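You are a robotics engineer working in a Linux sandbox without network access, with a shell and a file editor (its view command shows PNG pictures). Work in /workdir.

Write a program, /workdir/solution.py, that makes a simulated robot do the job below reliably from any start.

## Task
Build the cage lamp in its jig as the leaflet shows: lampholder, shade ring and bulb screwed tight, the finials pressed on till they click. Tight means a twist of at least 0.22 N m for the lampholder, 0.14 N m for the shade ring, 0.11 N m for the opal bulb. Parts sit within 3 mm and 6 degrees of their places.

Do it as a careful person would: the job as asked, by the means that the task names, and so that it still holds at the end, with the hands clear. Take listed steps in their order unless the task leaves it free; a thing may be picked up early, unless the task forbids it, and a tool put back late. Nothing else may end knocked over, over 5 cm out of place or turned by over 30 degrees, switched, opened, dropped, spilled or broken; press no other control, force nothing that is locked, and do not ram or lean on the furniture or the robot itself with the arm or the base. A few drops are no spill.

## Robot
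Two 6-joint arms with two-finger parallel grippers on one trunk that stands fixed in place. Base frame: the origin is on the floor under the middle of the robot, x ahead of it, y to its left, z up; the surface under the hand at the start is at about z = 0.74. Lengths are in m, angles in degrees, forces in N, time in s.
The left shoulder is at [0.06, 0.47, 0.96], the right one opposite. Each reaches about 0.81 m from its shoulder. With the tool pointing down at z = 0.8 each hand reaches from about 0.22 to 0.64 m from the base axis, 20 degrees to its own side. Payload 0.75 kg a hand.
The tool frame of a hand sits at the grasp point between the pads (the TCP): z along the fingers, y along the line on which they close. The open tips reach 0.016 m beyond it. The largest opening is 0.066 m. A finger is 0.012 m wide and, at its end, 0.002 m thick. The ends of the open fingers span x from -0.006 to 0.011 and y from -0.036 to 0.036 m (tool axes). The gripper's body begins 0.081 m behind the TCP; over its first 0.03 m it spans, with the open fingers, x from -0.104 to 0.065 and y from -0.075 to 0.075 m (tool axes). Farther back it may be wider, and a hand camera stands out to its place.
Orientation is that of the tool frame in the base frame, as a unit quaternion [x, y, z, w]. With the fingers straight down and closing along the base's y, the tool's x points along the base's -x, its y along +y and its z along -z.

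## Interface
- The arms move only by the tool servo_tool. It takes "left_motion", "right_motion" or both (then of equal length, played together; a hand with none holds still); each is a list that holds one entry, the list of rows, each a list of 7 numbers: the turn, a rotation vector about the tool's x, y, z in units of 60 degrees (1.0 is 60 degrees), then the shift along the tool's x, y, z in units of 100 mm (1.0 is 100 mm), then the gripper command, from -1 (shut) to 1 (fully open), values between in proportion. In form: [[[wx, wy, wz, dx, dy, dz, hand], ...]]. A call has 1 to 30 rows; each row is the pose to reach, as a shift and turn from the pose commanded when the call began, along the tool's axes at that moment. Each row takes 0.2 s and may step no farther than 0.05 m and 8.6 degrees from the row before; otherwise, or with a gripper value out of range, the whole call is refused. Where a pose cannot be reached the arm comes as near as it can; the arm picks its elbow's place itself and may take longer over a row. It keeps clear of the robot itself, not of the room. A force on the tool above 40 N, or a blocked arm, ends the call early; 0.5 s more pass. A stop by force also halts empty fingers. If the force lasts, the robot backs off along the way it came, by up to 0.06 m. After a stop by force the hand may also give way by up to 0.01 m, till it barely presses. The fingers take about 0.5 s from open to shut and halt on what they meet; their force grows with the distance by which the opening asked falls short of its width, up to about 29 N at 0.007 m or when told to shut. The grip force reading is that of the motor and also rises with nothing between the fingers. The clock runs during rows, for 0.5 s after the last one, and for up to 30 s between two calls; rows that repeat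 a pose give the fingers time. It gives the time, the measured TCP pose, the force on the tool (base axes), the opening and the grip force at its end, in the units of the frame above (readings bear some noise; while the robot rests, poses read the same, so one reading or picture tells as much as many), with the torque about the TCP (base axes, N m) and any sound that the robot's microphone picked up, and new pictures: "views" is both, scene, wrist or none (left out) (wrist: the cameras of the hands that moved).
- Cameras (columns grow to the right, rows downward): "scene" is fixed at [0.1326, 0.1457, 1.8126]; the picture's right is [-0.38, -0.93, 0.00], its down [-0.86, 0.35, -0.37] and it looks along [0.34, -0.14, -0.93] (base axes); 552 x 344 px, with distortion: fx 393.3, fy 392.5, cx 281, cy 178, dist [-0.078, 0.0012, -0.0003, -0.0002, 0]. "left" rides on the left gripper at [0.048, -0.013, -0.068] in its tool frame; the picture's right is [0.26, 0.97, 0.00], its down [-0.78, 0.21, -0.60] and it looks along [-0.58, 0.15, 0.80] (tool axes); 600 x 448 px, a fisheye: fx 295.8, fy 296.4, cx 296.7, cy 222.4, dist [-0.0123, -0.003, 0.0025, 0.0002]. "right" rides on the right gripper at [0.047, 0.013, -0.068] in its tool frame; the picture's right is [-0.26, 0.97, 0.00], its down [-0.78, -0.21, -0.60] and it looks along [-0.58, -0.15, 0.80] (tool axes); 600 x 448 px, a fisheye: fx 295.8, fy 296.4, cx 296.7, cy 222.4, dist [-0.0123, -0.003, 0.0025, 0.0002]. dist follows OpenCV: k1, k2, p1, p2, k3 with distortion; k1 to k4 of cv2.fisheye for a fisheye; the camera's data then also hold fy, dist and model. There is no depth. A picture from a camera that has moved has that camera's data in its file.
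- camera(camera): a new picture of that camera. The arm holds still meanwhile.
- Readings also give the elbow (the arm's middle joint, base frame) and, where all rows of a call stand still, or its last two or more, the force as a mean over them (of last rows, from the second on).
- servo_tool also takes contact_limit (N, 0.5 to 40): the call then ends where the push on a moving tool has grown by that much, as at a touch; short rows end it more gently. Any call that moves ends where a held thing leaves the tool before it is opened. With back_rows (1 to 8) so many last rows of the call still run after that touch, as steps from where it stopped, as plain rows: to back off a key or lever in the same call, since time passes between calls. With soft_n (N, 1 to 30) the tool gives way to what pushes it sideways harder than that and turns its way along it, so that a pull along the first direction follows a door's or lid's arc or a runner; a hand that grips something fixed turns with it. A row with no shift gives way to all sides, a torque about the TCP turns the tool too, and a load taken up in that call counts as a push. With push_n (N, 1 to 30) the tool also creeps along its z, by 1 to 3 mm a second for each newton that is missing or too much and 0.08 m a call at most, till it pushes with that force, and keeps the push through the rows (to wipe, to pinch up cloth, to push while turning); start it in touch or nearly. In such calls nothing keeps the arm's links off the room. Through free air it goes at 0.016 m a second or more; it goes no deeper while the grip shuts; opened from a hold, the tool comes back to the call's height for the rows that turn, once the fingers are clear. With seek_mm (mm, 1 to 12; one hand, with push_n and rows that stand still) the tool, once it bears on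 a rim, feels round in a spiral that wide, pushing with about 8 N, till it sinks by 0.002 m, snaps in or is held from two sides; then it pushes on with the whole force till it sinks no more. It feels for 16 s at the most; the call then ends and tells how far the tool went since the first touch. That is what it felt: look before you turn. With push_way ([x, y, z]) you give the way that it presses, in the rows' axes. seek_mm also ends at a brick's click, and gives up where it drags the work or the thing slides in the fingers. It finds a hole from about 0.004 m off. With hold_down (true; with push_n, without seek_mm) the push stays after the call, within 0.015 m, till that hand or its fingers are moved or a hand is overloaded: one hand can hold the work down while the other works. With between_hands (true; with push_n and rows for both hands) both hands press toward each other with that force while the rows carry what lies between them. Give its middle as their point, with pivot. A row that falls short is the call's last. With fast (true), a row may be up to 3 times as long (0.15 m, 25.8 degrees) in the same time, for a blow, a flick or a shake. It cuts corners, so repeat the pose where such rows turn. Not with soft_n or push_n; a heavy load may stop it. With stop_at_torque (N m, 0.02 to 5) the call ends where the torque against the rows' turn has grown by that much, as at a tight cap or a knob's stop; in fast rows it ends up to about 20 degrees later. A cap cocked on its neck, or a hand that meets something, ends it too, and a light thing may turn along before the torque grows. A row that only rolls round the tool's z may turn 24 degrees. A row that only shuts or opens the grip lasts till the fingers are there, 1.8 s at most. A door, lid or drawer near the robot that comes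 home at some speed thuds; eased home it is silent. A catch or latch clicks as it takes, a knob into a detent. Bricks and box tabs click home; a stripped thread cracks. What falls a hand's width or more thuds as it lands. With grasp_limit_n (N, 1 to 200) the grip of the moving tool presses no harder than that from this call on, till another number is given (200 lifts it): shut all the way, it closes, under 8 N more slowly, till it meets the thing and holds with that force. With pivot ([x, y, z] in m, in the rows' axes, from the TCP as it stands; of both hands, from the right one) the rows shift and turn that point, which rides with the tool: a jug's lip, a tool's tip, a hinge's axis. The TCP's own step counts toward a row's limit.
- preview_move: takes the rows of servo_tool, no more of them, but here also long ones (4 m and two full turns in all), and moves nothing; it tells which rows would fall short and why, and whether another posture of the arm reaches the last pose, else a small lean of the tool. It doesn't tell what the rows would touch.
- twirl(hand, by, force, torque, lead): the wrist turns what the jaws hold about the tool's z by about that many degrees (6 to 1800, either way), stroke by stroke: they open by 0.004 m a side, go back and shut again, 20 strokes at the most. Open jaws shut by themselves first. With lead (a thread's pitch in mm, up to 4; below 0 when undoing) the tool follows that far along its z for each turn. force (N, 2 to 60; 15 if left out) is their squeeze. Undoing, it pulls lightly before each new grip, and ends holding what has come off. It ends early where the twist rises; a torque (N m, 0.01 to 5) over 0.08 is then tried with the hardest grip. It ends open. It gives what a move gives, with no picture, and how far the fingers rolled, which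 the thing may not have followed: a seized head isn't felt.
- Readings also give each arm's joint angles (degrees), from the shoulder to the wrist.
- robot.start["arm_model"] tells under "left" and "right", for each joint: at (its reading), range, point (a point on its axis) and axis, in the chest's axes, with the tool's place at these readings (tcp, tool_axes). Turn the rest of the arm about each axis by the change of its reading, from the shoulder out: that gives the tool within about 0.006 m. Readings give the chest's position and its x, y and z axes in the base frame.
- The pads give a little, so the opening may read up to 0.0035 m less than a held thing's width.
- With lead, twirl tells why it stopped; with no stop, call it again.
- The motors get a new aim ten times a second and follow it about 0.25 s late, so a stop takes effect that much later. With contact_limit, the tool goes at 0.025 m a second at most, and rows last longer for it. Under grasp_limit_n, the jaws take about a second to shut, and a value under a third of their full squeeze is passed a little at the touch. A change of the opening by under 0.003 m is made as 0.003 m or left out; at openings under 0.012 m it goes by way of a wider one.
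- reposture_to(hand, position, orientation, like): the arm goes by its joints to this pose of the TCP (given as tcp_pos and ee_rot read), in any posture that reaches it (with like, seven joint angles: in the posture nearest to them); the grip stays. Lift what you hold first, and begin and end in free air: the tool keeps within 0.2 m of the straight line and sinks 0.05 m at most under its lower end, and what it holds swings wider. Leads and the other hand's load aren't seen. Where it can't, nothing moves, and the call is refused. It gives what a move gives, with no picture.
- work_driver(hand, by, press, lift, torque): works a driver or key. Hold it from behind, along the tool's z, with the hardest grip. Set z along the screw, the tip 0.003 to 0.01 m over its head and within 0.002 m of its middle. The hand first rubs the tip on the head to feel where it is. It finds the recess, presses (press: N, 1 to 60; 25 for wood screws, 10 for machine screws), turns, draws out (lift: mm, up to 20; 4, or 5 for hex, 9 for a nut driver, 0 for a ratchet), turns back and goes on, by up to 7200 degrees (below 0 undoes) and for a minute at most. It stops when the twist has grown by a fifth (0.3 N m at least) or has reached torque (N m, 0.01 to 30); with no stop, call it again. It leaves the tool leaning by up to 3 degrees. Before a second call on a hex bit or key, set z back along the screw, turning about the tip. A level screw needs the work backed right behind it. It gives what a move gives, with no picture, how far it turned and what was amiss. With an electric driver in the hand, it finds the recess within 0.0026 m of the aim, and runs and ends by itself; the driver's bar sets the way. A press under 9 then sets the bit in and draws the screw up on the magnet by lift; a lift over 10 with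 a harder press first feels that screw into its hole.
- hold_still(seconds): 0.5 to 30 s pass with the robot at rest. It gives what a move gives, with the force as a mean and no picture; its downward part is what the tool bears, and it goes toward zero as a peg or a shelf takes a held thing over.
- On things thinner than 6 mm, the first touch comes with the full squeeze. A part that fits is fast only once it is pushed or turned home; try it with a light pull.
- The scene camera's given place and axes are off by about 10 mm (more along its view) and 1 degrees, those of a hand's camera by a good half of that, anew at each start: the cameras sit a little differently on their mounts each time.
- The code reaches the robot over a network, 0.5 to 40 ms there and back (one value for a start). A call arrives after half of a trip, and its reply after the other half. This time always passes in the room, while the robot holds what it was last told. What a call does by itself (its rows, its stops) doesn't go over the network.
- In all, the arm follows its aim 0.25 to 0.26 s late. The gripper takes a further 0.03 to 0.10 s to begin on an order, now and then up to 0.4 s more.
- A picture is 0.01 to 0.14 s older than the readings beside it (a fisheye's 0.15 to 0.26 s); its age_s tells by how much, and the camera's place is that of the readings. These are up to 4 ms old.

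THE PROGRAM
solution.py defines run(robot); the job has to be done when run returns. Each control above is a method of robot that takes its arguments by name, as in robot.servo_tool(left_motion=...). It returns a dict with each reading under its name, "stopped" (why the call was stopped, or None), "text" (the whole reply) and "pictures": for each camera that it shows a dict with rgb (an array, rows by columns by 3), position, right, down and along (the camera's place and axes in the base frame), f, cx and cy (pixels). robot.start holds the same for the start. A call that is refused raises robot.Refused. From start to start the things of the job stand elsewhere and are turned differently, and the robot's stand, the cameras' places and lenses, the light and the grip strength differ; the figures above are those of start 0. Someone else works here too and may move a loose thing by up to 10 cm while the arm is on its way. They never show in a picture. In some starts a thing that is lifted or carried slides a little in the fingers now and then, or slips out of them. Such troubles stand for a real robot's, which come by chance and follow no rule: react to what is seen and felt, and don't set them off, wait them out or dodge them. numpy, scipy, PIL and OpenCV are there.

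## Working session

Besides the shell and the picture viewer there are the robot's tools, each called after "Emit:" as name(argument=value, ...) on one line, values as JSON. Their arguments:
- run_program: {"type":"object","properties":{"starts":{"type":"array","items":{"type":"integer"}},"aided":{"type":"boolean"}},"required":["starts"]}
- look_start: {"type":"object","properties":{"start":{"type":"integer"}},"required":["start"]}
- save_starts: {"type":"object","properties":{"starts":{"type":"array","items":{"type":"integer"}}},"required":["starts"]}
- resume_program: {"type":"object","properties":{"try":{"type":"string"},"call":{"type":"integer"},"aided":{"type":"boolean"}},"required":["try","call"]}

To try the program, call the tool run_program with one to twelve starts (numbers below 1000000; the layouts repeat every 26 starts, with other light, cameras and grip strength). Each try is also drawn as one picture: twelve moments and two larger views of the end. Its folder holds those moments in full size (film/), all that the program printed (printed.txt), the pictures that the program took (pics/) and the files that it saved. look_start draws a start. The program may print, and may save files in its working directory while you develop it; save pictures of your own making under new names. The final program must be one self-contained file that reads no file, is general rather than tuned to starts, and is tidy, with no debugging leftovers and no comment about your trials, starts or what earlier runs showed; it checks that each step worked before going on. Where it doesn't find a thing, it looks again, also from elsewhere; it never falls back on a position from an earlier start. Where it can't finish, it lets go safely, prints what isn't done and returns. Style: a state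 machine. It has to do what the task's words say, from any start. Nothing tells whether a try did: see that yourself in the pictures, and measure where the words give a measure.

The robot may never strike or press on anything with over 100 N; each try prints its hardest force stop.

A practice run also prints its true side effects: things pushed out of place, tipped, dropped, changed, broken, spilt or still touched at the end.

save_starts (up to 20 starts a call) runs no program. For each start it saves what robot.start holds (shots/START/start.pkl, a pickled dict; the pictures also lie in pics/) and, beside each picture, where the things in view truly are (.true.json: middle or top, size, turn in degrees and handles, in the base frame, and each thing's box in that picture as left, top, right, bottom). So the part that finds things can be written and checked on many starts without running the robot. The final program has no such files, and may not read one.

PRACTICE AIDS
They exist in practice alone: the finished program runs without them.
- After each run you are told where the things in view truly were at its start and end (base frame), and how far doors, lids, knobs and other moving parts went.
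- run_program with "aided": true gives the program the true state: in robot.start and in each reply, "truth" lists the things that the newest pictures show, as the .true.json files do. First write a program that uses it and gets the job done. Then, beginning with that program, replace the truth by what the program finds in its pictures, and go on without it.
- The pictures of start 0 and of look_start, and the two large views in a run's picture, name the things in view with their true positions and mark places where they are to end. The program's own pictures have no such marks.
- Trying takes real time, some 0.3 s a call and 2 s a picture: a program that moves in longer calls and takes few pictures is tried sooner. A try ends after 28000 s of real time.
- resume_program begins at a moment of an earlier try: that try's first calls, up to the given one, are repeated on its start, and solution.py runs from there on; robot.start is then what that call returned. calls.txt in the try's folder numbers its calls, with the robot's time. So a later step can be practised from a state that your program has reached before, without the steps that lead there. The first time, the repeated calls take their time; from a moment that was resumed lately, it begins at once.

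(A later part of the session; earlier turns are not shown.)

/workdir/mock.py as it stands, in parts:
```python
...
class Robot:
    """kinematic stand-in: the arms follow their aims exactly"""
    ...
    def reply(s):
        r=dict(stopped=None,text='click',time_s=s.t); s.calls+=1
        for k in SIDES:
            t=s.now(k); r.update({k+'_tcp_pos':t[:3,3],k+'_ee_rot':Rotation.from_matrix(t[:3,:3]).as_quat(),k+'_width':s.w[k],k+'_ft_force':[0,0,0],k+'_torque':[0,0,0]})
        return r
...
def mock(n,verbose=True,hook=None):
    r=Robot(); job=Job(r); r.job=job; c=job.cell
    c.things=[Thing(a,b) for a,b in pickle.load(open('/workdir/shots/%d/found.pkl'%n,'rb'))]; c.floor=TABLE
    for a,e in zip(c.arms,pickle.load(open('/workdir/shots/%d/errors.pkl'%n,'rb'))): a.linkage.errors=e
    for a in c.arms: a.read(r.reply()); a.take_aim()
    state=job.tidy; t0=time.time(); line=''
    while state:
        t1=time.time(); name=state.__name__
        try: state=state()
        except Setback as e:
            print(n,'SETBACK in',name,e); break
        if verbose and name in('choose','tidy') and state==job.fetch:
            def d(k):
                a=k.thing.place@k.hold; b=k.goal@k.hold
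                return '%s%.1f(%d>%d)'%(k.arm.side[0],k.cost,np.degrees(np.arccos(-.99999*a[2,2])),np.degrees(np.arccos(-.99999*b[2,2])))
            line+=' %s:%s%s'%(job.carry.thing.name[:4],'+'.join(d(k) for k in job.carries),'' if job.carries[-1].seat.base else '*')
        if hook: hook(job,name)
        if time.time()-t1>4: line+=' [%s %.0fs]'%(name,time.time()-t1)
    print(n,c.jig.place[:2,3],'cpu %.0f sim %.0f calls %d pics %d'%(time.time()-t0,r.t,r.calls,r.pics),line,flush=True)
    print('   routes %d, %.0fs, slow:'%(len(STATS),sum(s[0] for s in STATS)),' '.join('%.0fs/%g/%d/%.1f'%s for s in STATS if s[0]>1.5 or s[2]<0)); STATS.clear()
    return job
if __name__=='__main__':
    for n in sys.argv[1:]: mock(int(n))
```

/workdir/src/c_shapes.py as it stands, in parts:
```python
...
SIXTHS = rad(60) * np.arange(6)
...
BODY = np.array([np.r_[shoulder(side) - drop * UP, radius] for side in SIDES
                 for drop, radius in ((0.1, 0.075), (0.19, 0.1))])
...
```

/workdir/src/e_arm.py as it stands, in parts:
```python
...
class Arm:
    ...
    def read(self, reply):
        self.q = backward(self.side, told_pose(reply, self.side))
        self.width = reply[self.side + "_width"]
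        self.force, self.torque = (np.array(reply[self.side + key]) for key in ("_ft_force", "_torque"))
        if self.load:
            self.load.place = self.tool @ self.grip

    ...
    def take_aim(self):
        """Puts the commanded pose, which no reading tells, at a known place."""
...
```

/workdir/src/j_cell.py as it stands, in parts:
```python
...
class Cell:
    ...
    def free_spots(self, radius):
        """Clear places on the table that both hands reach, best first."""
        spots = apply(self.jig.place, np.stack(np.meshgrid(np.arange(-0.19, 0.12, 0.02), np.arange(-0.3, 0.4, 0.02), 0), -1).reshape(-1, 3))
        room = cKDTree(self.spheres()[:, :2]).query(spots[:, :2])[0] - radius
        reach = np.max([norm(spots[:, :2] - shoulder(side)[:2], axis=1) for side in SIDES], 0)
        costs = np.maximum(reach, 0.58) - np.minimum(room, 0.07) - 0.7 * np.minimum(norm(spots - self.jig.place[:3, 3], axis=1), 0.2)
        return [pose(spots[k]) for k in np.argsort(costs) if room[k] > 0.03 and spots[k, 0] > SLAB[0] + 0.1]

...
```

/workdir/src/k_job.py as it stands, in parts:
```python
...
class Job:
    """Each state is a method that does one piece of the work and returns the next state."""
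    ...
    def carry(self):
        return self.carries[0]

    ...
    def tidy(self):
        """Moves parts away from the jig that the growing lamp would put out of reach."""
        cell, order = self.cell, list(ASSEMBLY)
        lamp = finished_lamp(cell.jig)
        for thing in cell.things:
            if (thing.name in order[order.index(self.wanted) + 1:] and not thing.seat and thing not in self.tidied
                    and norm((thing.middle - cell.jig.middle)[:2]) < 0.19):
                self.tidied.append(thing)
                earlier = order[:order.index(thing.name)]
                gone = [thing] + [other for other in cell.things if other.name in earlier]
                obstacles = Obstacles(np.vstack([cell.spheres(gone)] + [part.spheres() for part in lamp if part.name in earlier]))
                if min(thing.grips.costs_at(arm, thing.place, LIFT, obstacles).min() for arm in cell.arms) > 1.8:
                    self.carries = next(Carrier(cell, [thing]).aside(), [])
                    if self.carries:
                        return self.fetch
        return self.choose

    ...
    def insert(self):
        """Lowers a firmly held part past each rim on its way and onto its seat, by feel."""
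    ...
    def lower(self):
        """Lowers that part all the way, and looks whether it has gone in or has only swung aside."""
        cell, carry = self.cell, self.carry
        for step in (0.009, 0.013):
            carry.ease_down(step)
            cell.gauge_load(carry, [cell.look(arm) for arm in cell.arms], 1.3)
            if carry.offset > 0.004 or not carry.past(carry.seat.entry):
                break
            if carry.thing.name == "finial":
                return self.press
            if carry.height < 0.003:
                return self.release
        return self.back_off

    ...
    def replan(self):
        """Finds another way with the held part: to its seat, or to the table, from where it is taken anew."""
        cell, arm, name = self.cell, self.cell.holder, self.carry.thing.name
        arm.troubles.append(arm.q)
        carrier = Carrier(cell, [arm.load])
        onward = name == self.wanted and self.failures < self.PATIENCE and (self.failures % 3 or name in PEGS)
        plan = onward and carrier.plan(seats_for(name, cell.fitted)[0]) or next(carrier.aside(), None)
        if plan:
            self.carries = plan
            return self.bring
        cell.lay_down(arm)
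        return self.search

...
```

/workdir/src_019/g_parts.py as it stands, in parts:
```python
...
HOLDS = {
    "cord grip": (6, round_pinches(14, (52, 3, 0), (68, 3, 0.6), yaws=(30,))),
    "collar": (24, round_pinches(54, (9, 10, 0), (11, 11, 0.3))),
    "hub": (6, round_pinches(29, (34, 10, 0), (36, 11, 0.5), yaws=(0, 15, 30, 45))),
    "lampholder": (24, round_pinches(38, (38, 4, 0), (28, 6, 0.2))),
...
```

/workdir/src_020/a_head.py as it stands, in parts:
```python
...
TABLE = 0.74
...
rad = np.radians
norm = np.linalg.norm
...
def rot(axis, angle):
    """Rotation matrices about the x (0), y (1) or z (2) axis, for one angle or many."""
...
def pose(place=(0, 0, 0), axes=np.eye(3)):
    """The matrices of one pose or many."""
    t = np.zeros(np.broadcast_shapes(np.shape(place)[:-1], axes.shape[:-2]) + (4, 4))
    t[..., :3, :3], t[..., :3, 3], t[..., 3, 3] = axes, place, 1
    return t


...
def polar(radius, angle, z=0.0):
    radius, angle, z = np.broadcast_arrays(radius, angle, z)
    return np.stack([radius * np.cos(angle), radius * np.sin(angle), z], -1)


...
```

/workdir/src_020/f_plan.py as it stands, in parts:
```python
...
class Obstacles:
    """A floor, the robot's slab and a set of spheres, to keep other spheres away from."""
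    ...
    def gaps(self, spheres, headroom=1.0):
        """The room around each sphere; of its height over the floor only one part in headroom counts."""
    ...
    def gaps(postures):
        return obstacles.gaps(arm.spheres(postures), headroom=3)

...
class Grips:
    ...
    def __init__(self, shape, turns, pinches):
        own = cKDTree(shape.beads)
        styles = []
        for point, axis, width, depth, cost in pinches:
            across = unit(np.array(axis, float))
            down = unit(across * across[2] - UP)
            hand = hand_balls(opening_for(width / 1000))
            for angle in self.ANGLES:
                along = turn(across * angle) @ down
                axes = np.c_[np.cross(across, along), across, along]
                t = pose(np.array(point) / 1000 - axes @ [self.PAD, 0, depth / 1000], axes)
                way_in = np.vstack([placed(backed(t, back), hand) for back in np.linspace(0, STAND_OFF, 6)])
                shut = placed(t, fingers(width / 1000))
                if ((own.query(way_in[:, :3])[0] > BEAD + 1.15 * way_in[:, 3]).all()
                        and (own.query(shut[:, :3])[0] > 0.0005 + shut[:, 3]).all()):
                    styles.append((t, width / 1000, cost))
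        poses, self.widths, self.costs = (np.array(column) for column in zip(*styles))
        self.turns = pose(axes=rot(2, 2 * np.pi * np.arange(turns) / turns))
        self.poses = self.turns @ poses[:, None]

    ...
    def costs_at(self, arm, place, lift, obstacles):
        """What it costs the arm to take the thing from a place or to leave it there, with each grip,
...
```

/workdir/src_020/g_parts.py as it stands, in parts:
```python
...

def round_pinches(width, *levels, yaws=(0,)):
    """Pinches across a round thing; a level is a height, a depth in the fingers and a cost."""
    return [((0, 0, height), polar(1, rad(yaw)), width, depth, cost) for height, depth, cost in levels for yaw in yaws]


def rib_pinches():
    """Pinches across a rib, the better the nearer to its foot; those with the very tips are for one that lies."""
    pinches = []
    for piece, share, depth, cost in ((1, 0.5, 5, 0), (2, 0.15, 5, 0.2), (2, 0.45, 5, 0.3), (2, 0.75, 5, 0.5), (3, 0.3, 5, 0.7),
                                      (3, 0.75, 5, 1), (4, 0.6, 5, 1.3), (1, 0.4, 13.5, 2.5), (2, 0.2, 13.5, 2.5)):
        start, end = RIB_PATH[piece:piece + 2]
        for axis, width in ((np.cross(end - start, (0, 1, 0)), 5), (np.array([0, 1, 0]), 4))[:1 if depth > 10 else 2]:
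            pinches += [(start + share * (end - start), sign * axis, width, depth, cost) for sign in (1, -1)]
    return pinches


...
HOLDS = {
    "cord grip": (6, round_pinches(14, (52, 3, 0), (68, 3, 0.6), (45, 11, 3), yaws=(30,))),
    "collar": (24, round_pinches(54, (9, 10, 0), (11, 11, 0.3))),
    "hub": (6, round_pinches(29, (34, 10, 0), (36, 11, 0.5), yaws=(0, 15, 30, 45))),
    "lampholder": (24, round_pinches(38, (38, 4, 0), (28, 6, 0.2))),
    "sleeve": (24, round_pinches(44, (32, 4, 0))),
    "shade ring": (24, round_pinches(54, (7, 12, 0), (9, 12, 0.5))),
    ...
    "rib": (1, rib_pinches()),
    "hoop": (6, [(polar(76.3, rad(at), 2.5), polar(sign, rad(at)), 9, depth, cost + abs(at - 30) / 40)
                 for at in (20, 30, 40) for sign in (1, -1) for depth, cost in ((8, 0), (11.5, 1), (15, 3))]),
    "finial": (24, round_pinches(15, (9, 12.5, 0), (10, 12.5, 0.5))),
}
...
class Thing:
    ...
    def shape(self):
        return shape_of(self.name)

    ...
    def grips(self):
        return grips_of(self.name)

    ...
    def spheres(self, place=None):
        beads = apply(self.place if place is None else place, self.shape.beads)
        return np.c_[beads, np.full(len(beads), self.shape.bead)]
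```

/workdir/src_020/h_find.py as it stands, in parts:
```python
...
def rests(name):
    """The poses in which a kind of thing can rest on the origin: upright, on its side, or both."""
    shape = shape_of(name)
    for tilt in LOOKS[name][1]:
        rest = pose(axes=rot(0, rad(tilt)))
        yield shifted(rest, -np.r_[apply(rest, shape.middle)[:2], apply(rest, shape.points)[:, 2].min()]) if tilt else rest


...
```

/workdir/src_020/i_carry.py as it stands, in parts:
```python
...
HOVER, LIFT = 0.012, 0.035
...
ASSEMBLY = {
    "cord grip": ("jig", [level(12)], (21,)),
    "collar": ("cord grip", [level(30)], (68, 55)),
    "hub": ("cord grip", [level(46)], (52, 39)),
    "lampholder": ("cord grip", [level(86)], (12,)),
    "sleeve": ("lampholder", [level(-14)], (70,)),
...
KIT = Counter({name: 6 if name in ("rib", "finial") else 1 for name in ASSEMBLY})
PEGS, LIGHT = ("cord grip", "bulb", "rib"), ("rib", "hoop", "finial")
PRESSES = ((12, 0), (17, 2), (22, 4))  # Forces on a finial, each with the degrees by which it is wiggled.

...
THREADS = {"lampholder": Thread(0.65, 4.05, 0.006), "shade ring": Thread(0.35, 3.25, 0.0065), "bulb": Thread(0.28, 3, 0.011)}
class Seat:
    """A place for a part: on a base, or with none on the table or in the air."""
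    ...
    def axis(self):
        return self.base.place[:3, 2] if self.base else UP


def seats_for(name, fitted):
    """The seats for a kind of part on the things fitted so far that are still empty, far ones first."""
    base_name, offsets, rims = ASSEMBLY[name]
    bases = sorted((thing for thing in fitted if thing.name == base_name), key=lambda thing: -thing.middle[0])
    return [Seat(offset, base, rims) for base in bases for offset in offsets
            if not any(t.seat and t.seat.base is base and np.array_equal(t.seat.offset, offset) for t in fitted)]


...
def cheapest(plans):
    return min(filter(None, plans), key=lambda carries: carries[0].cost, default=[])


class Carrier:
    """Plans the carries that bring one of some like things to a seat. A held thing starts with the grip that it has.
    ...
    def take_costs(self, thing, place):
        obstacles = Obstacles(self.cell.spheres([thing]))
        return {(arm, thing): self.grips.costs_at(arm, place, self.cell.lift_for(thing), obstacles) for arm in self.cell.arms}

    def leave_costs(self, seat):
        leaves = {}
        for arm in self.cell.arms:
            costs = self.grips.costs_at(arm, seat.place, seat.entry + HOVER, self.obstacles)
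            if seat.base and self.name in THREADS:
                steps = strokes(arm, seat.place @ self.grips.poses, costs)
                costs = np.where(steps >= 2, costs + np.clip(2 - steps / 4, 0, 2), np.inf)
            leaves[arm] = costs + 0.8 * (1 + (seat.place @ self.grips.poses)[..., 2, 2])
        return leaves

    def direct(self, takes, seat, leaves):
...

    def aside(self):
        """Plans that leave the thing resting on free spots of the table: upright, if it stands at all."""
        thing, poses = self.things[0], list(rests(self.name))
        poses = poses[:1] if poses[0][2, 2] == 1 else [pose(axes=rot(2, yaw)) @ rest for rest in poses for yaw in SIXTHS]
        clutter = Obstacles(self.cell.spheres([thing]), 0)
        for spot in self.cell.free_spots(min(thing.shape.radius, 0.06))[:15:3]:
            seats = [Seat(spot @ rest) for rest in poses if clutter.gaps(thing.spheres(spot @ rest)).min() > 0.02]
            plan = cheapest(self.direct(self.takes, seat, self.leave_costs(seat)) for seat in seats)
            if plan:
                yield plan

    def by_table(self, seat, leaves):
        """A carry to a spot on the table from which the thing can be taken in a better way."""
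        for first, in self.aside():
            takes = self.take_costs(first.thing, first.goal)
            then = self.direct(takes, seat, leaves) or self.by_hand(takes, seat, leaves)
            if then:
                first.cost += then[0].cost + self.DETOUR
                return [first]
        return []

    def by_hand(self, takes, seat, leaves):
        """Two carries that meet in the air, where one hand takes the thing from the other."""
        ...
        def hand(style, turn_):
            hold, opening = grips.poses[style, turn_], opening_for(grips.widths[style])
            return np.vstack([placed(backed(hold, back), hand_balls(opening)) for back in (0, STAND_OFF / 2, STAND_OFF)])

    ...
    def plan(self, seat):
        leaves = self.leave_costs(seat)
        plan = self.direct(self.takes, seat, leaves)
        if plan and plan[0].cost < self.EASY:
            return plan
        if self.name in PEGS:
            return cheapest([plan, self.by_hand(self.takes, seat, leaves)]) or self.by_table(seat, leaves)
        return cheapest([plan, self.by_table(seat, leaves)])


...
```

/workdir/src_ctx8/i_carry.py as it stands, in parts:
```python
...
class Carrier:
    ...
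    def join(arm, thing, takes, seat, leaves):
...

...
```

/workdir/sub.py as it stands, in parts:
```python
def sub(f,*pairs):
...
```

```bash
cd /workdir && for s in 49 34 76; do echo == $s; grep -E "TRIAL|SETBACK|left the tool" runs/021_start$s/log.txt | sed -E 's/^  TRIAL //; s/width/w/; s/support/s/; s/moved //; s/seat\[[^]]*\]\[[^]]*\]//; s/F\[.*stopped in/ /; s/\(right hand.*//; s/  SETBACK the right arm//' | tr '\n' ';' | sed -E 's/;(rim|eye|mid|flat)/\n\1/g'; echo; done; cat v/drops.txt
```

```text
== 49
rim 0.035 cost 0.1 z 14.6 depth -13.3;w 9.9 grip 22 s 0.64 [-0.1 0.5 -8.0];w 9.9 grip 22 s 0.63 [0.3 0.1 -8.9];w 10.1 grip 22 s 0.62 [0.1 0.2 -9.3];w 10.1 grip 22 s 0.64 [0.4 0.5 -9.5];done
eye 0.035 cost 0.1 z 14.5 depth -7.2;w 20.2 grip 22 s 0.65 [-0.8 0.1 0.0];w 20.2 grip 22 s 0.66 [-1.0 -0.2 -0.4];w 20.2 grip 22 s 0.66 [-0.7 -0.4 0.0];w 20.2 grip 22 s 0.66 [-0.8 -0.2 -0.3];done
mid 0.035 cost 0.0 z 14.5 depth -8.0;w 9.1 grip 22 s 0.35 [-3.2 -0.5 -2.1];w 7.8 grip 22 s 0.19 [1.4 2.4 -0.5];w 6.6 grip 22 s 0.26 [-1.6 -1.2 2.2];  88 241.2s servo r17   w0.0   row 10 ; lost the hoop
rim 0.018 cost 0.0 z 14.8 depth -7.9;w 9.9 grip 21 s 0.59 [-1.9 1.0 -7.6];w 9.4 grip 22 s 0.43 [-2.3 1.8 1.0];w 7.7 grip 22 s 0.33 [-3.0 0.2 3.4];  113 302.7s servo r24   w0.0   row 21 ; lost the hoop
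eye 0.035 cost 0.2 z 13.4 depth -12.4;w 20.2 grip 22 s 0.72 [0.3 -0.5 -0.7];w 20.2 grip 22 s 0.77 [1.1 -0.9 -6.2];w 20.2 grip 22 s 0.77 [1.2 -0.8 -6.3];w 20.2 grip 22 s 0.77 [1.1 -0.8 -6.4];done
flat 0.035 cost 0.1 z 14.5 depth -8.0;w 8.6 grip 22 s 0.73 [-1.8 1.0 -5.9];w 8.6 grip 22 s 0.74 [-2.0 0.9 -5.9];w 9.6 grip 22 s 0.27 [-4.4 1.1 -3.2];w 9.4 grip 22 s 0.28 [-3.3 0.7 -1.9];done
flateye 0.035 cost 0.4 z 14.5 depth -7.2;w 20.2 grip 22 s 0.63 [0.4 0.6 -1.2];w 20.2 grip 22 s 0.65 [0.3 0.9 -0.8];w 20.2 grip 22 s 0.65 [0.4 0.8 -1.1];w 20.2 grip 22 s 0.64 [-0.1 0.8 -1.2];done
mid 0.035 cost 0.1 z 14.5 depth -8.0;w 8.6 grip 22 s 0.65 [-3.2 0.6 -6.5];w 9.1 grip 23 s 0.19 [2.1 -2.0 -1.6]; stopped in row 13 ;
== 34
rim 0.035 cost 0.0 z 14.9 depth -7.2;w 9.7 grip 32 s 0.51 [-0.5 -1.1 -2.1];w 9.7 grip 32 s 0.60 [-0.1 -0.9 -2.5];w 9.7 grip 34 s 0.50 [-0.6 -1.1 2.2];w 9.7 grip 33 s 0.58 [-0.1 -1.2 -2.6];done
eye 0.035 cost 0.1 z 14.5 depth -7.2;w 20.0 grip 33 s 0.53 [0.1 -0.5 -2.9];  62 171.7s servo r19   w0.0   row 8 ; lost the hoop
mid 0.035 cost 0.0 z 15.1 depth -8.2;w 8.5 grip 33 s 0.51 [-2.4 -1.5 -3.1];w 8.5 grip 33 s 0.45 [-2.7 -1.5 -1.1];w 8.5 grip 33 s 0.52 [-2.6 -1.3 0.9];w 8.5 grip 33 s 0.44 [-2.4 -1.4 -1.5];done
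rim 0.018 cost 0.1 z 14.5 depth -7.2;w 9.7 grip 33 s 0.71 [0.1 1.2 -2.4];  99 255.4s servo r22   w0.0   row 9 ; lost the hoop
eye 0.035 cost 0.1 z 15.2 depth -6.9;w 20.0 grip 32 s 0.58 [0.1 0.3 -0.5];w 20.0 grip 33 s 0.62 [0.2 0.3 -1.8];w 20.0 grip 33 s 0.62 [0.0 0.2 -1.6];w 20.0 grip 33 s 0.59 [0.0 0.2 -2.1];done
flat 0.035 cost 0.0 z 14.5 depth -8.0;w 8.5 grip 33 s 0.51 [-2.8 -1.4 -4.1];w 8.5 grip 33 s 0.47 [-2.7 -1.2 -4.6];w 8.5 grip 33 s 0.47 [-2.8 -1.4 -4.3];w 8.5 grip 33 s 0.49 [-3.6 -1.4 -4.7];done
flateye 0.035 cost 0.0 z 14.5 depth -8.0;w 20.0 grip 33 s 0.66 [-0.4 0.4 0.3];w 20.0 grip 34 s 0.66 [-0.5 0.4 0.1];w 20.0 grip 33 s 0.65 [-0.2 0.2 0.1];w 20.0 grip 33 s 0.66 [-0.8 0.5 0.0];done
mid 0.035 cost 0.0 z 14.5 depth -8.0;w 8.5 grip 33 s 0.52 [-2.7 -1.1 -5.9];w 8.5 grip 33 s 0.42 [-2.4 -1.2 -5.8];w 8.5 grip 33 s 0.44 [-2.5 -1.5 -5.8];w 8.5 grip 34 s 0.44 [-2.3 -1.1 -6.3];done
rim 0.035 cost 0.1 z 14.5 depth -6.1;w 9.7 grip 33 s 0.73 [-1.7 -0.9 -3.5];w 9.7 grip 33 s 0.71 [-1.8 -0.9 -4.0];w 9.7 grip 34 s 0.72 [-1.8 -1.2 -4.2];w 9.7 grip 33 s 0.73 [-1.9 -1.0 -4.6];done
eye 0.035 cost 0.0 z 14.5 depth -8.0;w 20.0 grip 33 s 0.68 [0.0 0.3 -0.1];w 20.0 grip 33 s 0.69 [0.2 0.3 0.2];w 20.0 grip 33 s 0.66 [0.3 0.2 -0.2];w 20.0 grip 32 s 0.68 [-0.0 0.4 -0.2];done;
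== 76
rim 0.035 cost 1.2 z 7.8 depth -11.4;w 9.7 grip 26 s 0.67 [-1.2 0.9 -4.5];w 10.4 grip 26 s 0.31 [-1.3 0.2 4.5];  46 135.8s servo r22   w0.0   row 14 ; lost the hoop
eye 0.035 cost 3.5 z 3.0 depth -15.1;w 20.2 grip 26 s 0.68 [-1.2 0.4 -1.8];w 20.2 grip 26 s 0.69 [-1.3 0.6 -1.7];w 20.2 grip 26 s 0.74 [-1.4 0.4 -7.7];w 20.2 grip 26 s 0.74 [-1.6 0.3 -7.6];done
mid 0.035 cost 0.0 z 14.5 depth -7.2;w 8.6 grip 26 s 0.73 [2.4 2.5 -6.7];w 9.4 grip 26 s 0.25 [-0.7 0.6 -0.0];w 6.5 grip 26 s 0.14 [1.6 -2.2 4.7]; lost the hoop
rim 0.018 cost 0.1 z 14.2 depth -13.7;w 9.7 grip 26 s 0.66 [1.6 -0.1 -5.1];w 9.7 grip 26 s 0.67 [1.7 -0.2 -5.3];w 9.7 grip 26 s 0.68 [1.7 -0.1 -5.3];w 9.7 grip 26 s 0.68 [2.1 -0.4 -5.6];done
eye 0.035 cost 0.1 z 14.5 depth -7.2;w 20.2 grip 26 s 0.69 [-1.0 -0.7 -1.5];w 20.2 grip 26 s 0.71 [-1.3 -0.7 -1.5];w 20.2 grip 26 s 0.71 [-1.0 -0.5 -1.8];w 20.2 grip 26 s 0.71 [-1.2 -0.8 -1.8];done
flat 0.035 cost 0.0 z 14.5 depth -7.2;w 8.6 grip 26 s 0.73 [3.1 2.8 -5.0];w 8.6 grip 26 s 0.63 [2.5 2.4 -5.6];w 8.6 grip 26 s 0.64 [2.7 2.6 -5.6];w 8.6 grip 26 s 0.73 [3.2 3.0 -5.8];done
flateye 0.035 cost 0.1 z 14.5 depth -7.2;w 20.2 grip 26 s 0.70 [-0.4 1.0 -1.4];w 20.2 grip 26 s 0.70 [-0.6 0.8 -1.9];w 20.2 grip 26 s 0.69 [-0.6 0.7 -1.7];w 20.2 grip 26 s 0.71 [-0.4 1.0 -2.1];done
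mid 0.035 cost 0.0 z 14.5 depth -7.2;w 8.6 grip 26 s 0.72 [3.3 3.1 -4.9];w 8.6 grip 26 s 0.74 [3.5 2.9 -5.3];w 8.6 grip 26 s 0.74 [3.2 2.9 -5.4];w 8.6 grip 26 s 0.74 [3.4 3.3 -5.3];done
rim 0.035 cost 0.1 z 14.5 depth -7.2;w 9.7 grip 26 s 0.70 [-1.0 0.2 -6.4];w 9.7 grip 26 s 0.72 [-1.2 0.4 -7.3];w 9.7 grip 26 s 0.72 [-1.2 0.5 -7.1];w 9.7 grip 26 s 0.73 [-1.2 0.3 -7.4];done
eye 0.035 cost 0.1 z 14.5 depth -7.2;w 20.2 grip 26 s 0.69 [-1.2 0.1 -1.3];w 20.2 grip 27 s 0.38 [-1.6 -1.3 -6.1];  224 571.5s servo r21   w0.0   row 8 ; lost the hoop;
50 cord grip FAIL(40,-83|g3 3s) FAIL(-57,-82|g17 3s) FAIL(93,61|g7 3s) FAIL(-93,-71|g11 3s)
50 collar 0.3(125,-133|g5 2s) 0.3(32,-126|g31 2s) 0.3(76,-119|g19 2s) 0.3(-8,-130|g17 2s)
50 hub 0.1(-160,-4|g20 1s) 0.1(-164,54|g22 1s) 0.1(-169,28|g17 1s) 0.1(-166,11|g20 1s)
50 lampholder 2.2(54,-105|g16 2s) 4.6(-53,-120|g35 6s) FAIL(111,112|g35 7s) 6.2(49,-109|g24 7s)
50 sleeve FAIL(99,-11|g12 3s) 2.7(99,-10|g19 2s) FAIL(19,-84|g2 3s) 3.7(112,-63|g27 3s)
50 shade ring 1.1(34,-83|g0 1s) 0.6(-14,-222|g5 1s) 3.3(115,11|g32 2s) FAIL(82,149|g7 4s)
50 bulb FAIL(79,1|g1 11s) FAIL(116,97|g23 12s) 2.7(145,-487|g35 1s) 1.2(84,-105|g8 1s)
50 rib 4.4h(-63,150|g3 0s) 6.6h(38,111|g11 0s) 5.9h(94,444|g1 0s) 4.8h(-32,379|g7 0s)
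50 rib FAIL(80,125|g10 3s) FAIL(102,81|g18 3s) FAIL(98,215|g28 3s) FAIL(111,156|g34 3s)
50 hoop 3.9(-83,-179|g21 1s) 3.9(-65,-174|g25 1s) 3.9(-20,-167|g12 1s) 3.9(-77,-211|g9 1s)
50 finial FAIL(-83,-24|g16 3s) FAIL(-105,-57|g18 3s) FAIL(-127,130|g35 4s) FAIL(-98,5|g33 3s)
50 finial 3.4(-149,135|g35 3s) 3.3(-155,21|g35 2s) FAIL(-76,149|g35 3s) 3.4(-94,130|g35 3s)
The lamp is built.
50 [ 0.42 -0.05] cpu 228 sim 897 calls 324 pics 118  [tidy 5s] [choose 15s] [choose 11s] [choose 4s] [choose 26s] [choose 11s] [choose 12s] [choose 27s] [fetch 7s] [choose 16s] [choose 7s] [bring 6s] [choose 16s] [choose 12s]
   routes 90, 36s, slow: 3s/0.022/3/1.3 3s/0.022/-1/0.0 3s/0.022/3/1.3 2s/0.022/3/1.3 6s/0.022/3/1.4 3s/0.022/-1/0.0 2s/0.022/3/1.3
0 cord grip FAIL(10,-206|g14 3s) FAIL(34,-245|g1 5s) FAIL(-77,37|g10 4s) FAIL(-94,-55|g8 4s)
0 collar 0.4(-74,-103|g23 4s) 0.4(-114,-43|g32 4s) 0.5(-115,-200|g35 4s) 0.7(-224,-11|g35 4s)
0 hub 2.5(139,38|g31 3s) 1.6(126,10|g18 1s) 1.8(130,23|g22 1s) 4.0(208,-5|g3 3s)
0 lampholder 2.9(85,-65|g6 5s) FAIL(101,46|g16 6s) FAIL(-80,-40|g0 6s) FAIL(86,-54|g1 6s)
0 sleeve FAIL(101,-49|g18 4s) 2.8(-94,-153|g35 3s) 3.5(-19,-109|g32 3s) 1.5(-30,-179|g35 1s)
0 shade ring 1.1(69,-136|g2 1s) 0.8(36,-104|g21 1s) FAIL(96,50|g13 5s) FAIL(126,-4|g35 4s)
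0 bulb 0.5(-166,-258|g8 1s) 5.8h(150,-16|g35 1s) 2.5(-95,-196|g35 1s) 0.5(-100,-173|g35 1s)
0 rib 5.0h(100,429|g23 0s) FAIL(76,412|g16 5s) FAIL(17,96|g9 5s) FAIL(-94,35|g16 2s)
0 rib 11.2t(-103,-18|g17 1s) FAIL(135,267|g35 5s) FAIL(161,174|g35 5s) 11.9t(-94,-68|g19 1s)
0 hoop 5.9(-189,-134|g19 1s) 5.8(-44,-205|g14 1s) 5.8(-72,-209|g12 1s) 5.8(-27,-182|g22 1s)
0 finial 4.5(-156,191|g35 2s) 3.9(-162,127|g35 2s) FAIL(-97,161|g35 4s) FAIL(-143,-26|g35 4s)
0 finial 1.8(-179,158|g35 1s) 6.2(-98,83|g35 5s) 2.2(-189,51|g35 1s) 6.3(-172,128|g35 5s)
The lamp is built.
0 [ 0.47 -0.04] cpu 219 sim 865 calls 314 pics 118  [choose 18s] [choose 20s] [choose 10s] [choose 30s] [choose 11s] [choose 13s] [choose 4s] [choose 14s] [fetch 8s] [choose 14s] [choose 6s] [choose 15s] [choose 13s]
   routes 88, 23s, slow: 4s/0.022/-1/0.0 3s/0.022/3/1.3 2s/0.022/3/1.6
1 cord grip FAIL(4,-181|g35 1s) FAIL(54,-70|g4 1s) FAIL(45,-148|g4 1s) FAIL(-4,-194|g26 1s)
1 collar 0.9(-52,413|g18 1s) 0.8(-53,263|g21 2s) 0.8(-98,255|g35 2s) 0.7(-70,156|g35 1s)
1 hub 2.8(128,12|g19 1s) 3.1(130,-71|g24 1s) 5.6(170,46|g35 1s) FAIL(158,-28|g35 1s)
1 lampholder FAIL(38,-208|g8 4s) 4.5(-30,-190|g35 4s) FAIL(169,-313|g9 4s) FAIL(24,-97|g13 4s)
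1 sleeve FAIL(-10,94|g13 2s) 2.6(-79,129|g35 2s) 1.5(-168,-4|g35 0s) 1.8(-96,50|g12 0s)
1 shade ring 3.1(36,-98|g15 2s) FAIL(169,-251|g6 3s) 3.6(-42,-108|g25 2s) 4.9t(169,-378|g6 2s)
1 bulb 1.3(-136,94|g22 1s) 1.6(-142,-16|g35 1s) 1.8(-162,-108|g35 1s) 1.9(-76,-196|g35 0s)
1 rib 13.8t(-84,26|g5 1s) FAIL(103,-73|g17 6s) FAIL(101,327|g7 6s) FAIL(127,283|g16 6s)
1 rib 4.0h(-117,4|g16 1s) FAIL(147,220|g35 7s) 4.5h(-72,123|g1 1s) 4.5h(-21,163|g14 1s)
1 hoop 12.2t(-49,-190|g30 2s) 11.9t(-103,-170|g35 2s) 11.9t(-106,-205|g16 2s) 11.1t(-172,-39|g31 2s)
1 finial FAIL(-99,-43|g34 4s) FAIL(-189,130|g35 4s) FAIL(-50,67|g3 3s) FAIL(-80,84|g30 4s)
1 finial FAIL(121,-9|g35 4s) 2.0(-200,446|g35 0s) FAIL(-247,339|g35 4s) 2.6(-214,344|g35 2s)
The lamp is built.
1 [0.51 0.05] cpu 185 sim 821 calls 292 pics 113  [choose 6s] [choose 8s] [choose 18s] [choose 6s] [choose 11s] [choose 20s] [choose 11s] [fetch 13s] [bring 8s] [choose 10s] [bring 6s] [choose 18s] [choose 4s] [choose 13s]
   routes 86, 35s, slow: 4s/0.022/-1/0.0 4s/0.022/-1/0.0 5s/0.008/3/1.3 5s/0.022/-1/0.0 3s/0.022/3/1.4 5s/0.022/2/1.3
7 cord grip FAIL(53,-197|g7 1s) FAIL(83,-90|g3 1s) FAIL(84,-131|g21 1s) FAIL(-44,-181|g35 2s)
7 collar 0.3(-8,-112|g29 2s) 0.4(-184,-8|g30 2s) 0.5(-129,-134|g17 2s) 0.4(-108,-54|g25 2s)
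7 hub 3.0(168,54|g35 1s) 1.2(144,15|g35 0s) 1.3(145,20|g35 0s) 0.6(119,-42|g11 1s)
7 lampholder FAIL(-45,104|g16 4s) 4.7(164,-117|g35 4s) FAIL(201,-276|g4 4s) 3.1(-82,-189|g29 4s)
7 sleeve FAIL(-282,-182|g31 2s) FAIL(-10,96|g13 2s) FAIL(-84,5|g2 2s) 1.3(-164,-158|g35 0s)
7 shade ring 0.9(-115,-3|g23 1s) 0.5(-96,-114|g35 1s) 6.2(133,-445|g2 2s) 1.1(-90,8|g7 1s)
7 bulb 3.5h(-95,-24|g6 1s) 3.2(31,-128|g19 0s) 0.8(-94,-178|g24 0s) 2.9(15,-104|g26 0s)
7 rib FAIL(44,114|g7 4s) FAIL(126,403|g35 4s) 4.4h(57,512|g2 0s) 4.3h(48,478|g35 0s)
7 rib 7.3h(141,366|g35 1s) FAIL(90,226|g22 4s) FAIL(85,11|g16 4s) FAIL(139,257|g4 4s)
7 hoop 4.2(-56,-144|g0 1s) 4.2(-50,-162|g18 1s) 4.2(-58,-161|g18 1s) 4.2(-123,-106|g5 1s)
7 finial FAIL(-93,47|g19 3s) FAIL(-152,248|g35 3s) 4.3(-140,-72|g35 3s) 2.5(-113,270|g21 1s)
7 finial 1.9(-93,244|g35 0s) 1.6(-168,308|g35 0s) 1.3(-185,317|g35 0s) 3.4(-41,345|g26 3s)
The lamp is built.
7 [ 0.52 -0.15] cpu 144 sim 794 calls 297 pics 119  [choose 7s] [choose 9s] [choose 19s] [choose 7s] [choose 6s] [choose 9s] [choose 14s] [choose 13s] [choose 6s]
   routes 79, 26s, slow: 2s/0.022/3/1.2 3s/0.022/3/1.5 3s/0.022/2/1.3 2s/0.022/-1/0.0 2s/0.022/3/1.6 3s/0.022/-1/0.0 2s/0.022/-1/0.0
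8 cord grip FAIL(142,67|g35 2s) FAIL(43,-129|g3 2s) FAIL(155,-165|g2 2s) FAIL(51,-170|g7 2s)
8 collar 0.3(-101,67|g4 2s) FAIL(87,169|g10 4s) 1.5(86,95|g24 2s) 0.4(-23,90|g6 2s)
8 hub 0.8(-27,-183|g35 1s) 0.9(-70,-206|g8 1s) 0.6(-53,-126|g19 1s) 0.6(-113,-166|g9 1s)
8 lampholder 4.1(-9,-180|g35 4s) FAIL(90,-9|g9 5s) FAIL(154,-157|g4 5s) 2.8(26,-173|g14 3s)
8 sleeve 2.6(-111,33|g11 1s) FAIL(170,-161|g14 2s) FAIL(91,-61|g15 2s) FAIL(-43,98|g1 2s)
8 shade ring 0.6(-102,61|g5 1s) 1.6(-39,-137|g35 1s) 1.9(189,-301|g9 1s) 2.2(178,-348|g18 1s)
8 bulb FAIL(183,-46|g35 8s) 5.0(110,-74|g11 1s) 6.1(145,-55|g35 1s) FAIL(283,-58|g1 7s)
8 rib 9.1h(161,136|g35 0s) 8.0h(54,98|g8 0s) FAIL(85,-35|g1 2s) FAIL(201,139|g35 2s)
8 rib 4.8h(67,121|g2 1s) 4.3h(86,168|g16 1s) 5.2h(211,280|g35 1s) 3.8h(-62,289|g1 1s)
8 SETBACK in bring no path was found for the left arm
8 [0.42 0.04] cpu 119 sim 497 calls 180 pics 59  [choose 11s] [choose 11s] [choose 4s] [choose 20s] [choose 8s] [choose 6s] [choose 18s] [choose 5s]
   routes 52, 19s, slow: 3s/0.022/3/1.3 4s/0.022/-1/0.0 4s/0.008/-1/0.0 4s/0.002/-1/0.0
```

```bash
cd /workdir && export OMP_NUM_THREADS=1 && cat > exp/df.py <<'E'
import sys; sys.path.insert(0,'/workdir')
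from mock import *
def load(f):
    n,things,k=pickle.load(open(f,'rb'))
    r=Robot(); job=Job(r); r.job=job; c=job.cell; c.floor=TABLE
    c.things=[Thing(a,b) for a,b,_ in things]
    for kind in ASSEMBLY:
        for t,(_,_,s) in zip(c.things,things):
            if s and t.name==kind: t.seat=min(seats_for(kind,c.fitted),key=lambda s:norm((s.place-t.place)[:3,3]))
    for a,e in zip(c.arms,pickle.load(open('/workdir/shots/%d/errors.pkl'%n,'rb'))): a.linkage.errors=e
    for a in c.arms: a.read(r.reply()); a.take_aim()
    return job,c.things[k]
if __name__=='__main__':
    full=sys.argv[1]=='plan'
    for kind in sys.argv[2:]:
        out=[]
        for f in sorted(glob.glob('/workdir/v/drop/%s_*'%kind)):
            job,t=load(f); c=job.cell; t0=time.time()
            car=Carrier(c,[t]); take=min(v.min() for v in car.takes.values())
            s='%s:%.1f'%(f[:-4].split(kind)[1][1:],take)
            if not np.isfinite(take):
                free=min(t.grips.costs_at(a,t.place,LIFT,Obstacles(BODY)).min() for a in c.arms); s+='(free %.1f)'%free
            elif full:
                plan=car.plan(seats_for(t.name,c.fitted)[0]); s+='>%s/%.0fs'%('%.1f'%plan[0].cost+('h' if len(plan)>1 else '' if plan[0].seat.base else 't') if plan else 'FAIL',time.time()-t0)
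            out.append(s)
        print(kind,' '.join(out),flush=True)
E
python exp/df.py take cordgrip lampholder sleeve shadering bulb rib finial collar hub
```

```text
cordgrip 0_1_0:inf(free inf) 0_1_1:inf(free inf) 0_1_2:inf(free inf) 0_1_3:inf(free inf) 1_1_0:inf(free inf) 1_1_1:inf(free inf) 1_1_2:inf(free inf) 1_1_3:inf(free inf) 50_1_0:inf(free inf) 50_1_1:inf(free inf) 50_1_2:inf(free inf) 50_1_3:inf(free inf) 7_1_0:inf(free inf) 7_1_1:inf(free inf) 7_1_2:inf(free inf) 7_1_3:inf(free inf) 8_1_0:inf(free inf) 8_1_1:inf(free inf) 8_1_2:inf(free inf) 8_1_3:inf(free inf)
lampholder 0_1_1:inf(free inf) 0_1_2:inf(free 0.0) 0_1_3:inf(free 0.2) 1_1_0:2.0 1_1_2:inf(free inf) 1_1_3:inf(free 1.0) 50_1_2:inf(free 0.1) 7_1_0:0.3 7_1_2:2.0 8_1_1:inf(free 0.1) 8_1_2:inf(free inf)
sleeve 0_1_0:inf(free 0.4) 1_1_0:inf(free 0.0) 50_1_0:inf(free 0.0) 50_1_2:inf(free 0.0) 7_1_0:0.1 7_1_1:2.6 7_1_2:0.5 8_1_1:inf(free 1.8) 8_1_2:inf(free 0.0) 8_1_3:inf(free 0.0)
shadering 0_1_2:inf(free 0.7) 0_1_3:inf(free 0.6) 1_1_1:inf(free 0.6) 50_1_3:inf(free 0.3)
bulb 50_1_0:inf(free 0.1) 50_1_1:inf(free 0.3) 8_1_0:inf(free 2.4) 8_1_3:inf(free inf)
rib 0_1_1:inf(free 1.7) 0_1_2:inf(free 2.1) 0_1_3:inf(free 1.7) 0_4_1:inf(free 2.2) 0_4_2:inf(free inf) 1_1_1:inf(free inf) 1_1_2:inf(free 2.2) 1_1_3:inf(free 1.8) 1_4_1:inf(free inf) 50_4_0:inf(free 2.6) 50_4_1:inf(free 3.3) 50_4_2:inf(free 1.7) 50_4_3:inf(free 2.7) 7_1_0:inf(free inf) 7_1_1:inf(free 3.3) 7_4_1:inf(free inf) 7_4_2:inf(free 2.1) 7_4_3:inf(free inf) 8_1_2:inf(free 2.3) 8_1_3:inf(free inf)
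finial 0_1_2:0.4 0_1_3:1.5 1_1_0:1.6 1_1_1:0.2 1_1_2:inf(free 0.1) 1_1_3:0.8 1_4_0:inf(free inf) 1_4_2:0.3 50_1_0:inf(free 0.2) 50_1_1:inf(free 0.2) 50_1_2:1.4 50_1_3:inf(free 0.1) 50_4_2:1.6 7_1_0:inf(free 0.1) 7_1_1:0.1
collar 8_1_1:inf(free 0.2)
hub 1_1_3:inf(free inf)
```

```bash
cd /workdir && export OMP_NUM_THREADS=1 && python - <<'E'
from sub import sub
# ---- pinches
sub('src/g_parts.py', '''def rib_pinches():
    """Pinches across a rib, the better the nearer to its foot; those with the very tips are for one that lies."""
    pinches = []
    for piece, share, depth, cost in ((1, 0.5, 5, 0), (2, 0.15, 5, 0.2), (2, 0.45, 5, 0.3), (2, 0.75, 5, 0.5), (3, 0.3, 5, 0.7),
                                      (3, 0.75, 5, 1), (4, 0.6, 5, 1.3), (1, 0.4, 13.5, 2.5), (2, 0.2, 13.5, 2.5)):
''', '''def end_pinch(length, radius, depth):
    """A pinch from end to end, at a radius from the axis."""
    return [((-radius, 0, length / 2), (0.001, 0, 1), length, depth, MAKESHIFT)]


def hoop_pinches(width, angle, *depths):
    """Radial pinches of the hoop at an angle from an eye; a depth in the fingers comes with its cost."""
    return [(polar(76.3, rad(angle), 2.5), polar(sign, rad(angle)), width, depth, cost) for sign in (1, -1) for depth, cost in depths]


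def rib_pinches():
    """Pinches across a rib, the better the nearer to its foot; those with the very tips are for one that lies."""
    standing = [(1, 0.5, 5, 0), (2, 0.15, 5, 0.2), (2, 0.45, 5, 0.3), (2, 0.75, 5, 0.5), (3, 0.3, 5, 0.7), (3, 0.75, 5, 1), (4, 0.6, 5, 1.3)]
    lying = [(piece, share, 14, MAKESHIFT + extra) for piece, share, extra in ((0, 0.7, 1.5), (1, 0.5, 0.5), (2, 0.2, 0), (2, 0.75, 0), (3, 0.5, 1))]
    pinches = []
    for piece, share, depth, cost in standing + lying:
''',
'''    "cord grip": (6, round_pinches(14, (52, 3, 0), (68, 3, 0.6), (45, 11, 3), yaws=(30,))),
    "collar": (24, round_pinches(54, (9, 10, 0), (11, 11, 0.3))),''',
'''    "cord grip": (6, round_pinches(14, (52, 3, 0), (68, 3, 0.6), yaws=(30,))
                  + round_pinches(16, (45, 11.5, MAKESHIFT), (65, 12.5, MAKESHIFT + 0.5))),
    "collar": (24, round_pinches(54, (9, 10, 0), (11, 11, 0.3))),''',
'''round_pinches(38, (38, 4, 0), (28, 6, 0.2))),''', '''round_pinches(38, (38, 4, 0), (28, 6, 0.2)) + end_pinch(56, 8, 4)),''',
'''round_pinches(44, (32, 4, 0))),''', '''round_pinches(44, (32, 4, 0)) + end_pinch(49, 20, 6)),''',
'''    "hoop": (6, [(polar(76.3, rad(at), 2.5), polar(sign, rad(at)), 9, depth, cost + abs(at - 30) / 40)
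                 for at in (20, 30, 40) for sign in (1, -1) for depth, cost in ((8, 0), (11.5, 1), (15, 3))]),
    "finial": (24, round_pinches(15, (9, 12.5, 0), (10, 12.5, 0.5))),''',
'''    "hoop": (6, hoop_pinches(21, 0, (9, 0), (12, 1), (15, 2)) + hoop_pinches(9, 30, (15, MAKESHIFT))),
    "finial": (24, round_pinches(15, (9, 12.5, 0), (10, 12.5, 0.5)) + end_pinch(16, 0, 12.5)),''',
'''def round_pinches(''', '''MAKESHIFT = 4  # A pinch of this cost will do to pick a part up, but not to fit it.


def round_pinches(''')
sub('src/f_plan.py', '''            for angle in self.ANGLES:
''', '''            for angle in self.ANGLES if across[2] < 0.99 or turns == 1 else [0]:
''')
# ---- planner
sub('src/i_carry.py', '''            if seat.base and self.name in THREADS:
''', '''            costs[(self.grips.costs >= MAKESHIFT) & bool(seat.base)] = np.inf
            if seat.base and self.name in THREADS:
''',
'''    def aside(self):
        """Plans that leave the thing resting on free spots of the table: upright, if it stands at all."""
        thing, poses = self.things[0], list(rests(self.name))
        poses = poses[:1] if poses[0][2, 2] == 1 else [pose(axes=rot(2, yaw)) @ rest for rest in poses for yaw in SIXTHS]
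        clutter = Obstacles(self.cell.spheres([thing]), 0)
        for spot in self.cell.free_spots(min(thing.shape.radius, 0.06))[:15:3]:
            seats = [Seat(spot @ rest) for rest in poses if clutter.gaps(thing.spheres(spot @ rest)).min() > 0.02]
            plan = cheapest(self.direct(self.takes, seat, self.leave_costs(seat)) for seat in seats)
            if plan:
                yield plan

    def by_table(self, seat, leaves):
        """A carry to a spot on the table from which the thing can be taken in a better way."""
        for first, in self.aside():
            takes = self.take_costs(first.thing, first.goal)
            then = self.direct(takes, seat, leaves) or self.by_hand(takes, seat, leaves)
            if then:
                first.cost += then[0].cost + self.DETOUR
                return [first]
        return []
''', '''    def aside(self, takes, lying):
        """Plans that leave the thing standing or lying on free spots of the table."""
        thing, clutter = self.things[0], Obstacles(self.cell.spheres(self.things[:1]), 0)
        poses = [pose(axes=rot(2, yaw)) @ rest for rest in rests(self.name) if (rest[2, 2] < 1) == lying
                 for yaw in (SIXTHS if lying else [0])]
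        for spot in self.cell.free_spots(min(thing.shape.radius, 0.06))[:18:3]:
            seats = [Seat(spot @ rest) for rest in poses if clutter.gaps(thing.spheres(spot @ rest)).min() > 0.02]
            plans = [self.direct(takes, seat, self.leave_costs(seat)) for seat in seats]
            yield from sorted(filter(None, plans), key=lambda carries: carries[0].cost)

    def put_aside(self):
        return next(self.aside(self.takes, False), []) or next(self.aside(self.takes, True), [])

    def by_table(self, takes, seat, leaves, lying):
        """A carry to a spot on the table from which the thing can be taken in a better way."""
        for first, in self.aside(takes, lying):
            anew = self.take_costs(first.thing, first.goal)
            then = (self.direct(anew, seat, leaves) or self.name in PEGS and self.by_hand(anew, seat, leaves)
                    or lying and self.by_table(anew, seat, leaves, False))
            if then:
                first.cost += then[0].cost + self.DETOUR
                return [first]
        return []
''',
'''        leaves = self.leave_costs(seat)
        plan = self.direct(self.takes, seat, leaves)
        if plan and plan[0].cost < self.EASY:
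            return plan
        if self.name in PEGS:
            return cheapest([plan, self.by_hand(self.takes, seat, leaves)]) or self.by_table(seat, leaves)
        return cheapest([plan, self.by_table(seat, leaves)])
''', '''        task = self.takes, seat, self.leave_costs(seat)
        plan = self.direct(*task)
        if plan and plan[0].cost < self.EASY or all(np.isinf(costs.min()) for costs in self.takes.values()):
            return plan
        if self.name in ("rib", "bulb"):
            return cheapest([plan, self.by_hand(*task)]) or self.by_table(*task, True)
        return cheapest([plan, self.by_table(*task, False)]) or self.by_table(*task, True)
''',
'''self.direct(anew, seat, leaves) or self.name in PEGS and self.by_hand''', '''self.direct(anew, seat, leaves) or self.name in HANDED and self.by_hand''',
'''        if self.name in ("rib", "bulb"):''', '''        if self.name in HANDED:''',
'''PEGS, LIGHT = ("cord grip", "bulb", "rib"), ("rib", "hoop", "finial")
''', '''PEGS = ("cord grip", "bulb", "rib")  # These go into their seats, the others go over them.
HANDED = ("bulb", "rib")  # These cannot stand, so they change grips from hand to hand.
LIGHT = ("rib", "hoop", "finial")  # These swing in the fingers at a touch.
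''')
sub('src/k_job.py', '''next(Carrier(cell, [thing]).aside(), [])''', '''Carrier(cell, [thing]).put_aside()''',
'''next(carrier.aside(), None)''', '''carrier.put_aside()''', '''or name in PEGS)''', '''or name in HANDED)''',
'''            if carry.height < 0.003:
''', '''            if carry.height < (0.0065 if carry.thing.name == "hoop" else 0.003):
''')
E
(python exp/df.py plan cordgrip sleeve finial > v/df1.txt 2>&1 &) ; timeout 560 python exp/df.py plan lampholder rib; sleep 5; cat v/df1.txt
```

```text
lampholder 0_1_1:inf(free inf) 0_1_2:2.5>9.6t/6s 0_1_3:inf(free 0.2) 1_1_0:2.0>7.5t/4s 1_1_2:4.8>11.0t/4s 1_1_3:2.1>8.3t/4s 50_1_2:inf(free 0.1) 7_1_0:0.3>4.3t/4s 7_1_2:2.0>8.2t/8s 8_1_1:inf(free 0.1) 8_1_2:4.1>11.4t/6s
rib 0_1_1:2.7>5.8h/1s 0_1_2:4.4>7.7h/0s 0_1_3:3.1>6.7h/0s 0_4_1:3.9>6.2h/0s 0_4_2:inf(free 6.4) 1_1_1:inf(free inf) 1_1_2:inf(free 2.5) 1_1_3:inf(free 2.3) 1_4_1:inf(free 3.1) 50_4_0:3.9>6.6h/0s 50_4_1:inf(free 3.4) 50_4_2:2.8>5.1h/0s 50_4_3:inf(free 2.7) 7_1_0:inf(free 3.1) 7_1_1:inf(free 3.6) 7_4_1:inf(free 4.4) 7_4_2:inf(free 2.9) 7_4_3:inf(free inf) 8_1_2:inf(free 2.9) 8_1_3:inf(free 3.1)
cordgrip 0_1_0:2.0>9.7t/2s 0_1_1:2.1>13.7t/3s 0_1_2:2.8>14.4t/3s 0_1_3:2.3>10.0t/1s 1_1_0:2.1>10.5t/1s 1_1_1:inf(free 2.2) 1_1_2:inf(free inf) 1_1_3:2.0>9.1t/1s 50_1_0:2.0>FAIL/8s 50_1_1:2.1>8.0t/2s 50_1_2:5.7>20.4t/5s 50_1_3:2.0>8.4t/2s 7_1_0:inf(free 2.0) 7_1_1:2.1>12.7t/3s 7_1_2:2.7>8.6t/2s 7_1_3:2.0>13.0t/3s 8_1_0:inf(free 3.2) 8_1_1:2.1>11.8t/2s 8_1_2:inf(free 2.9) 8_1_3:2.6>9.0t/2s
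```

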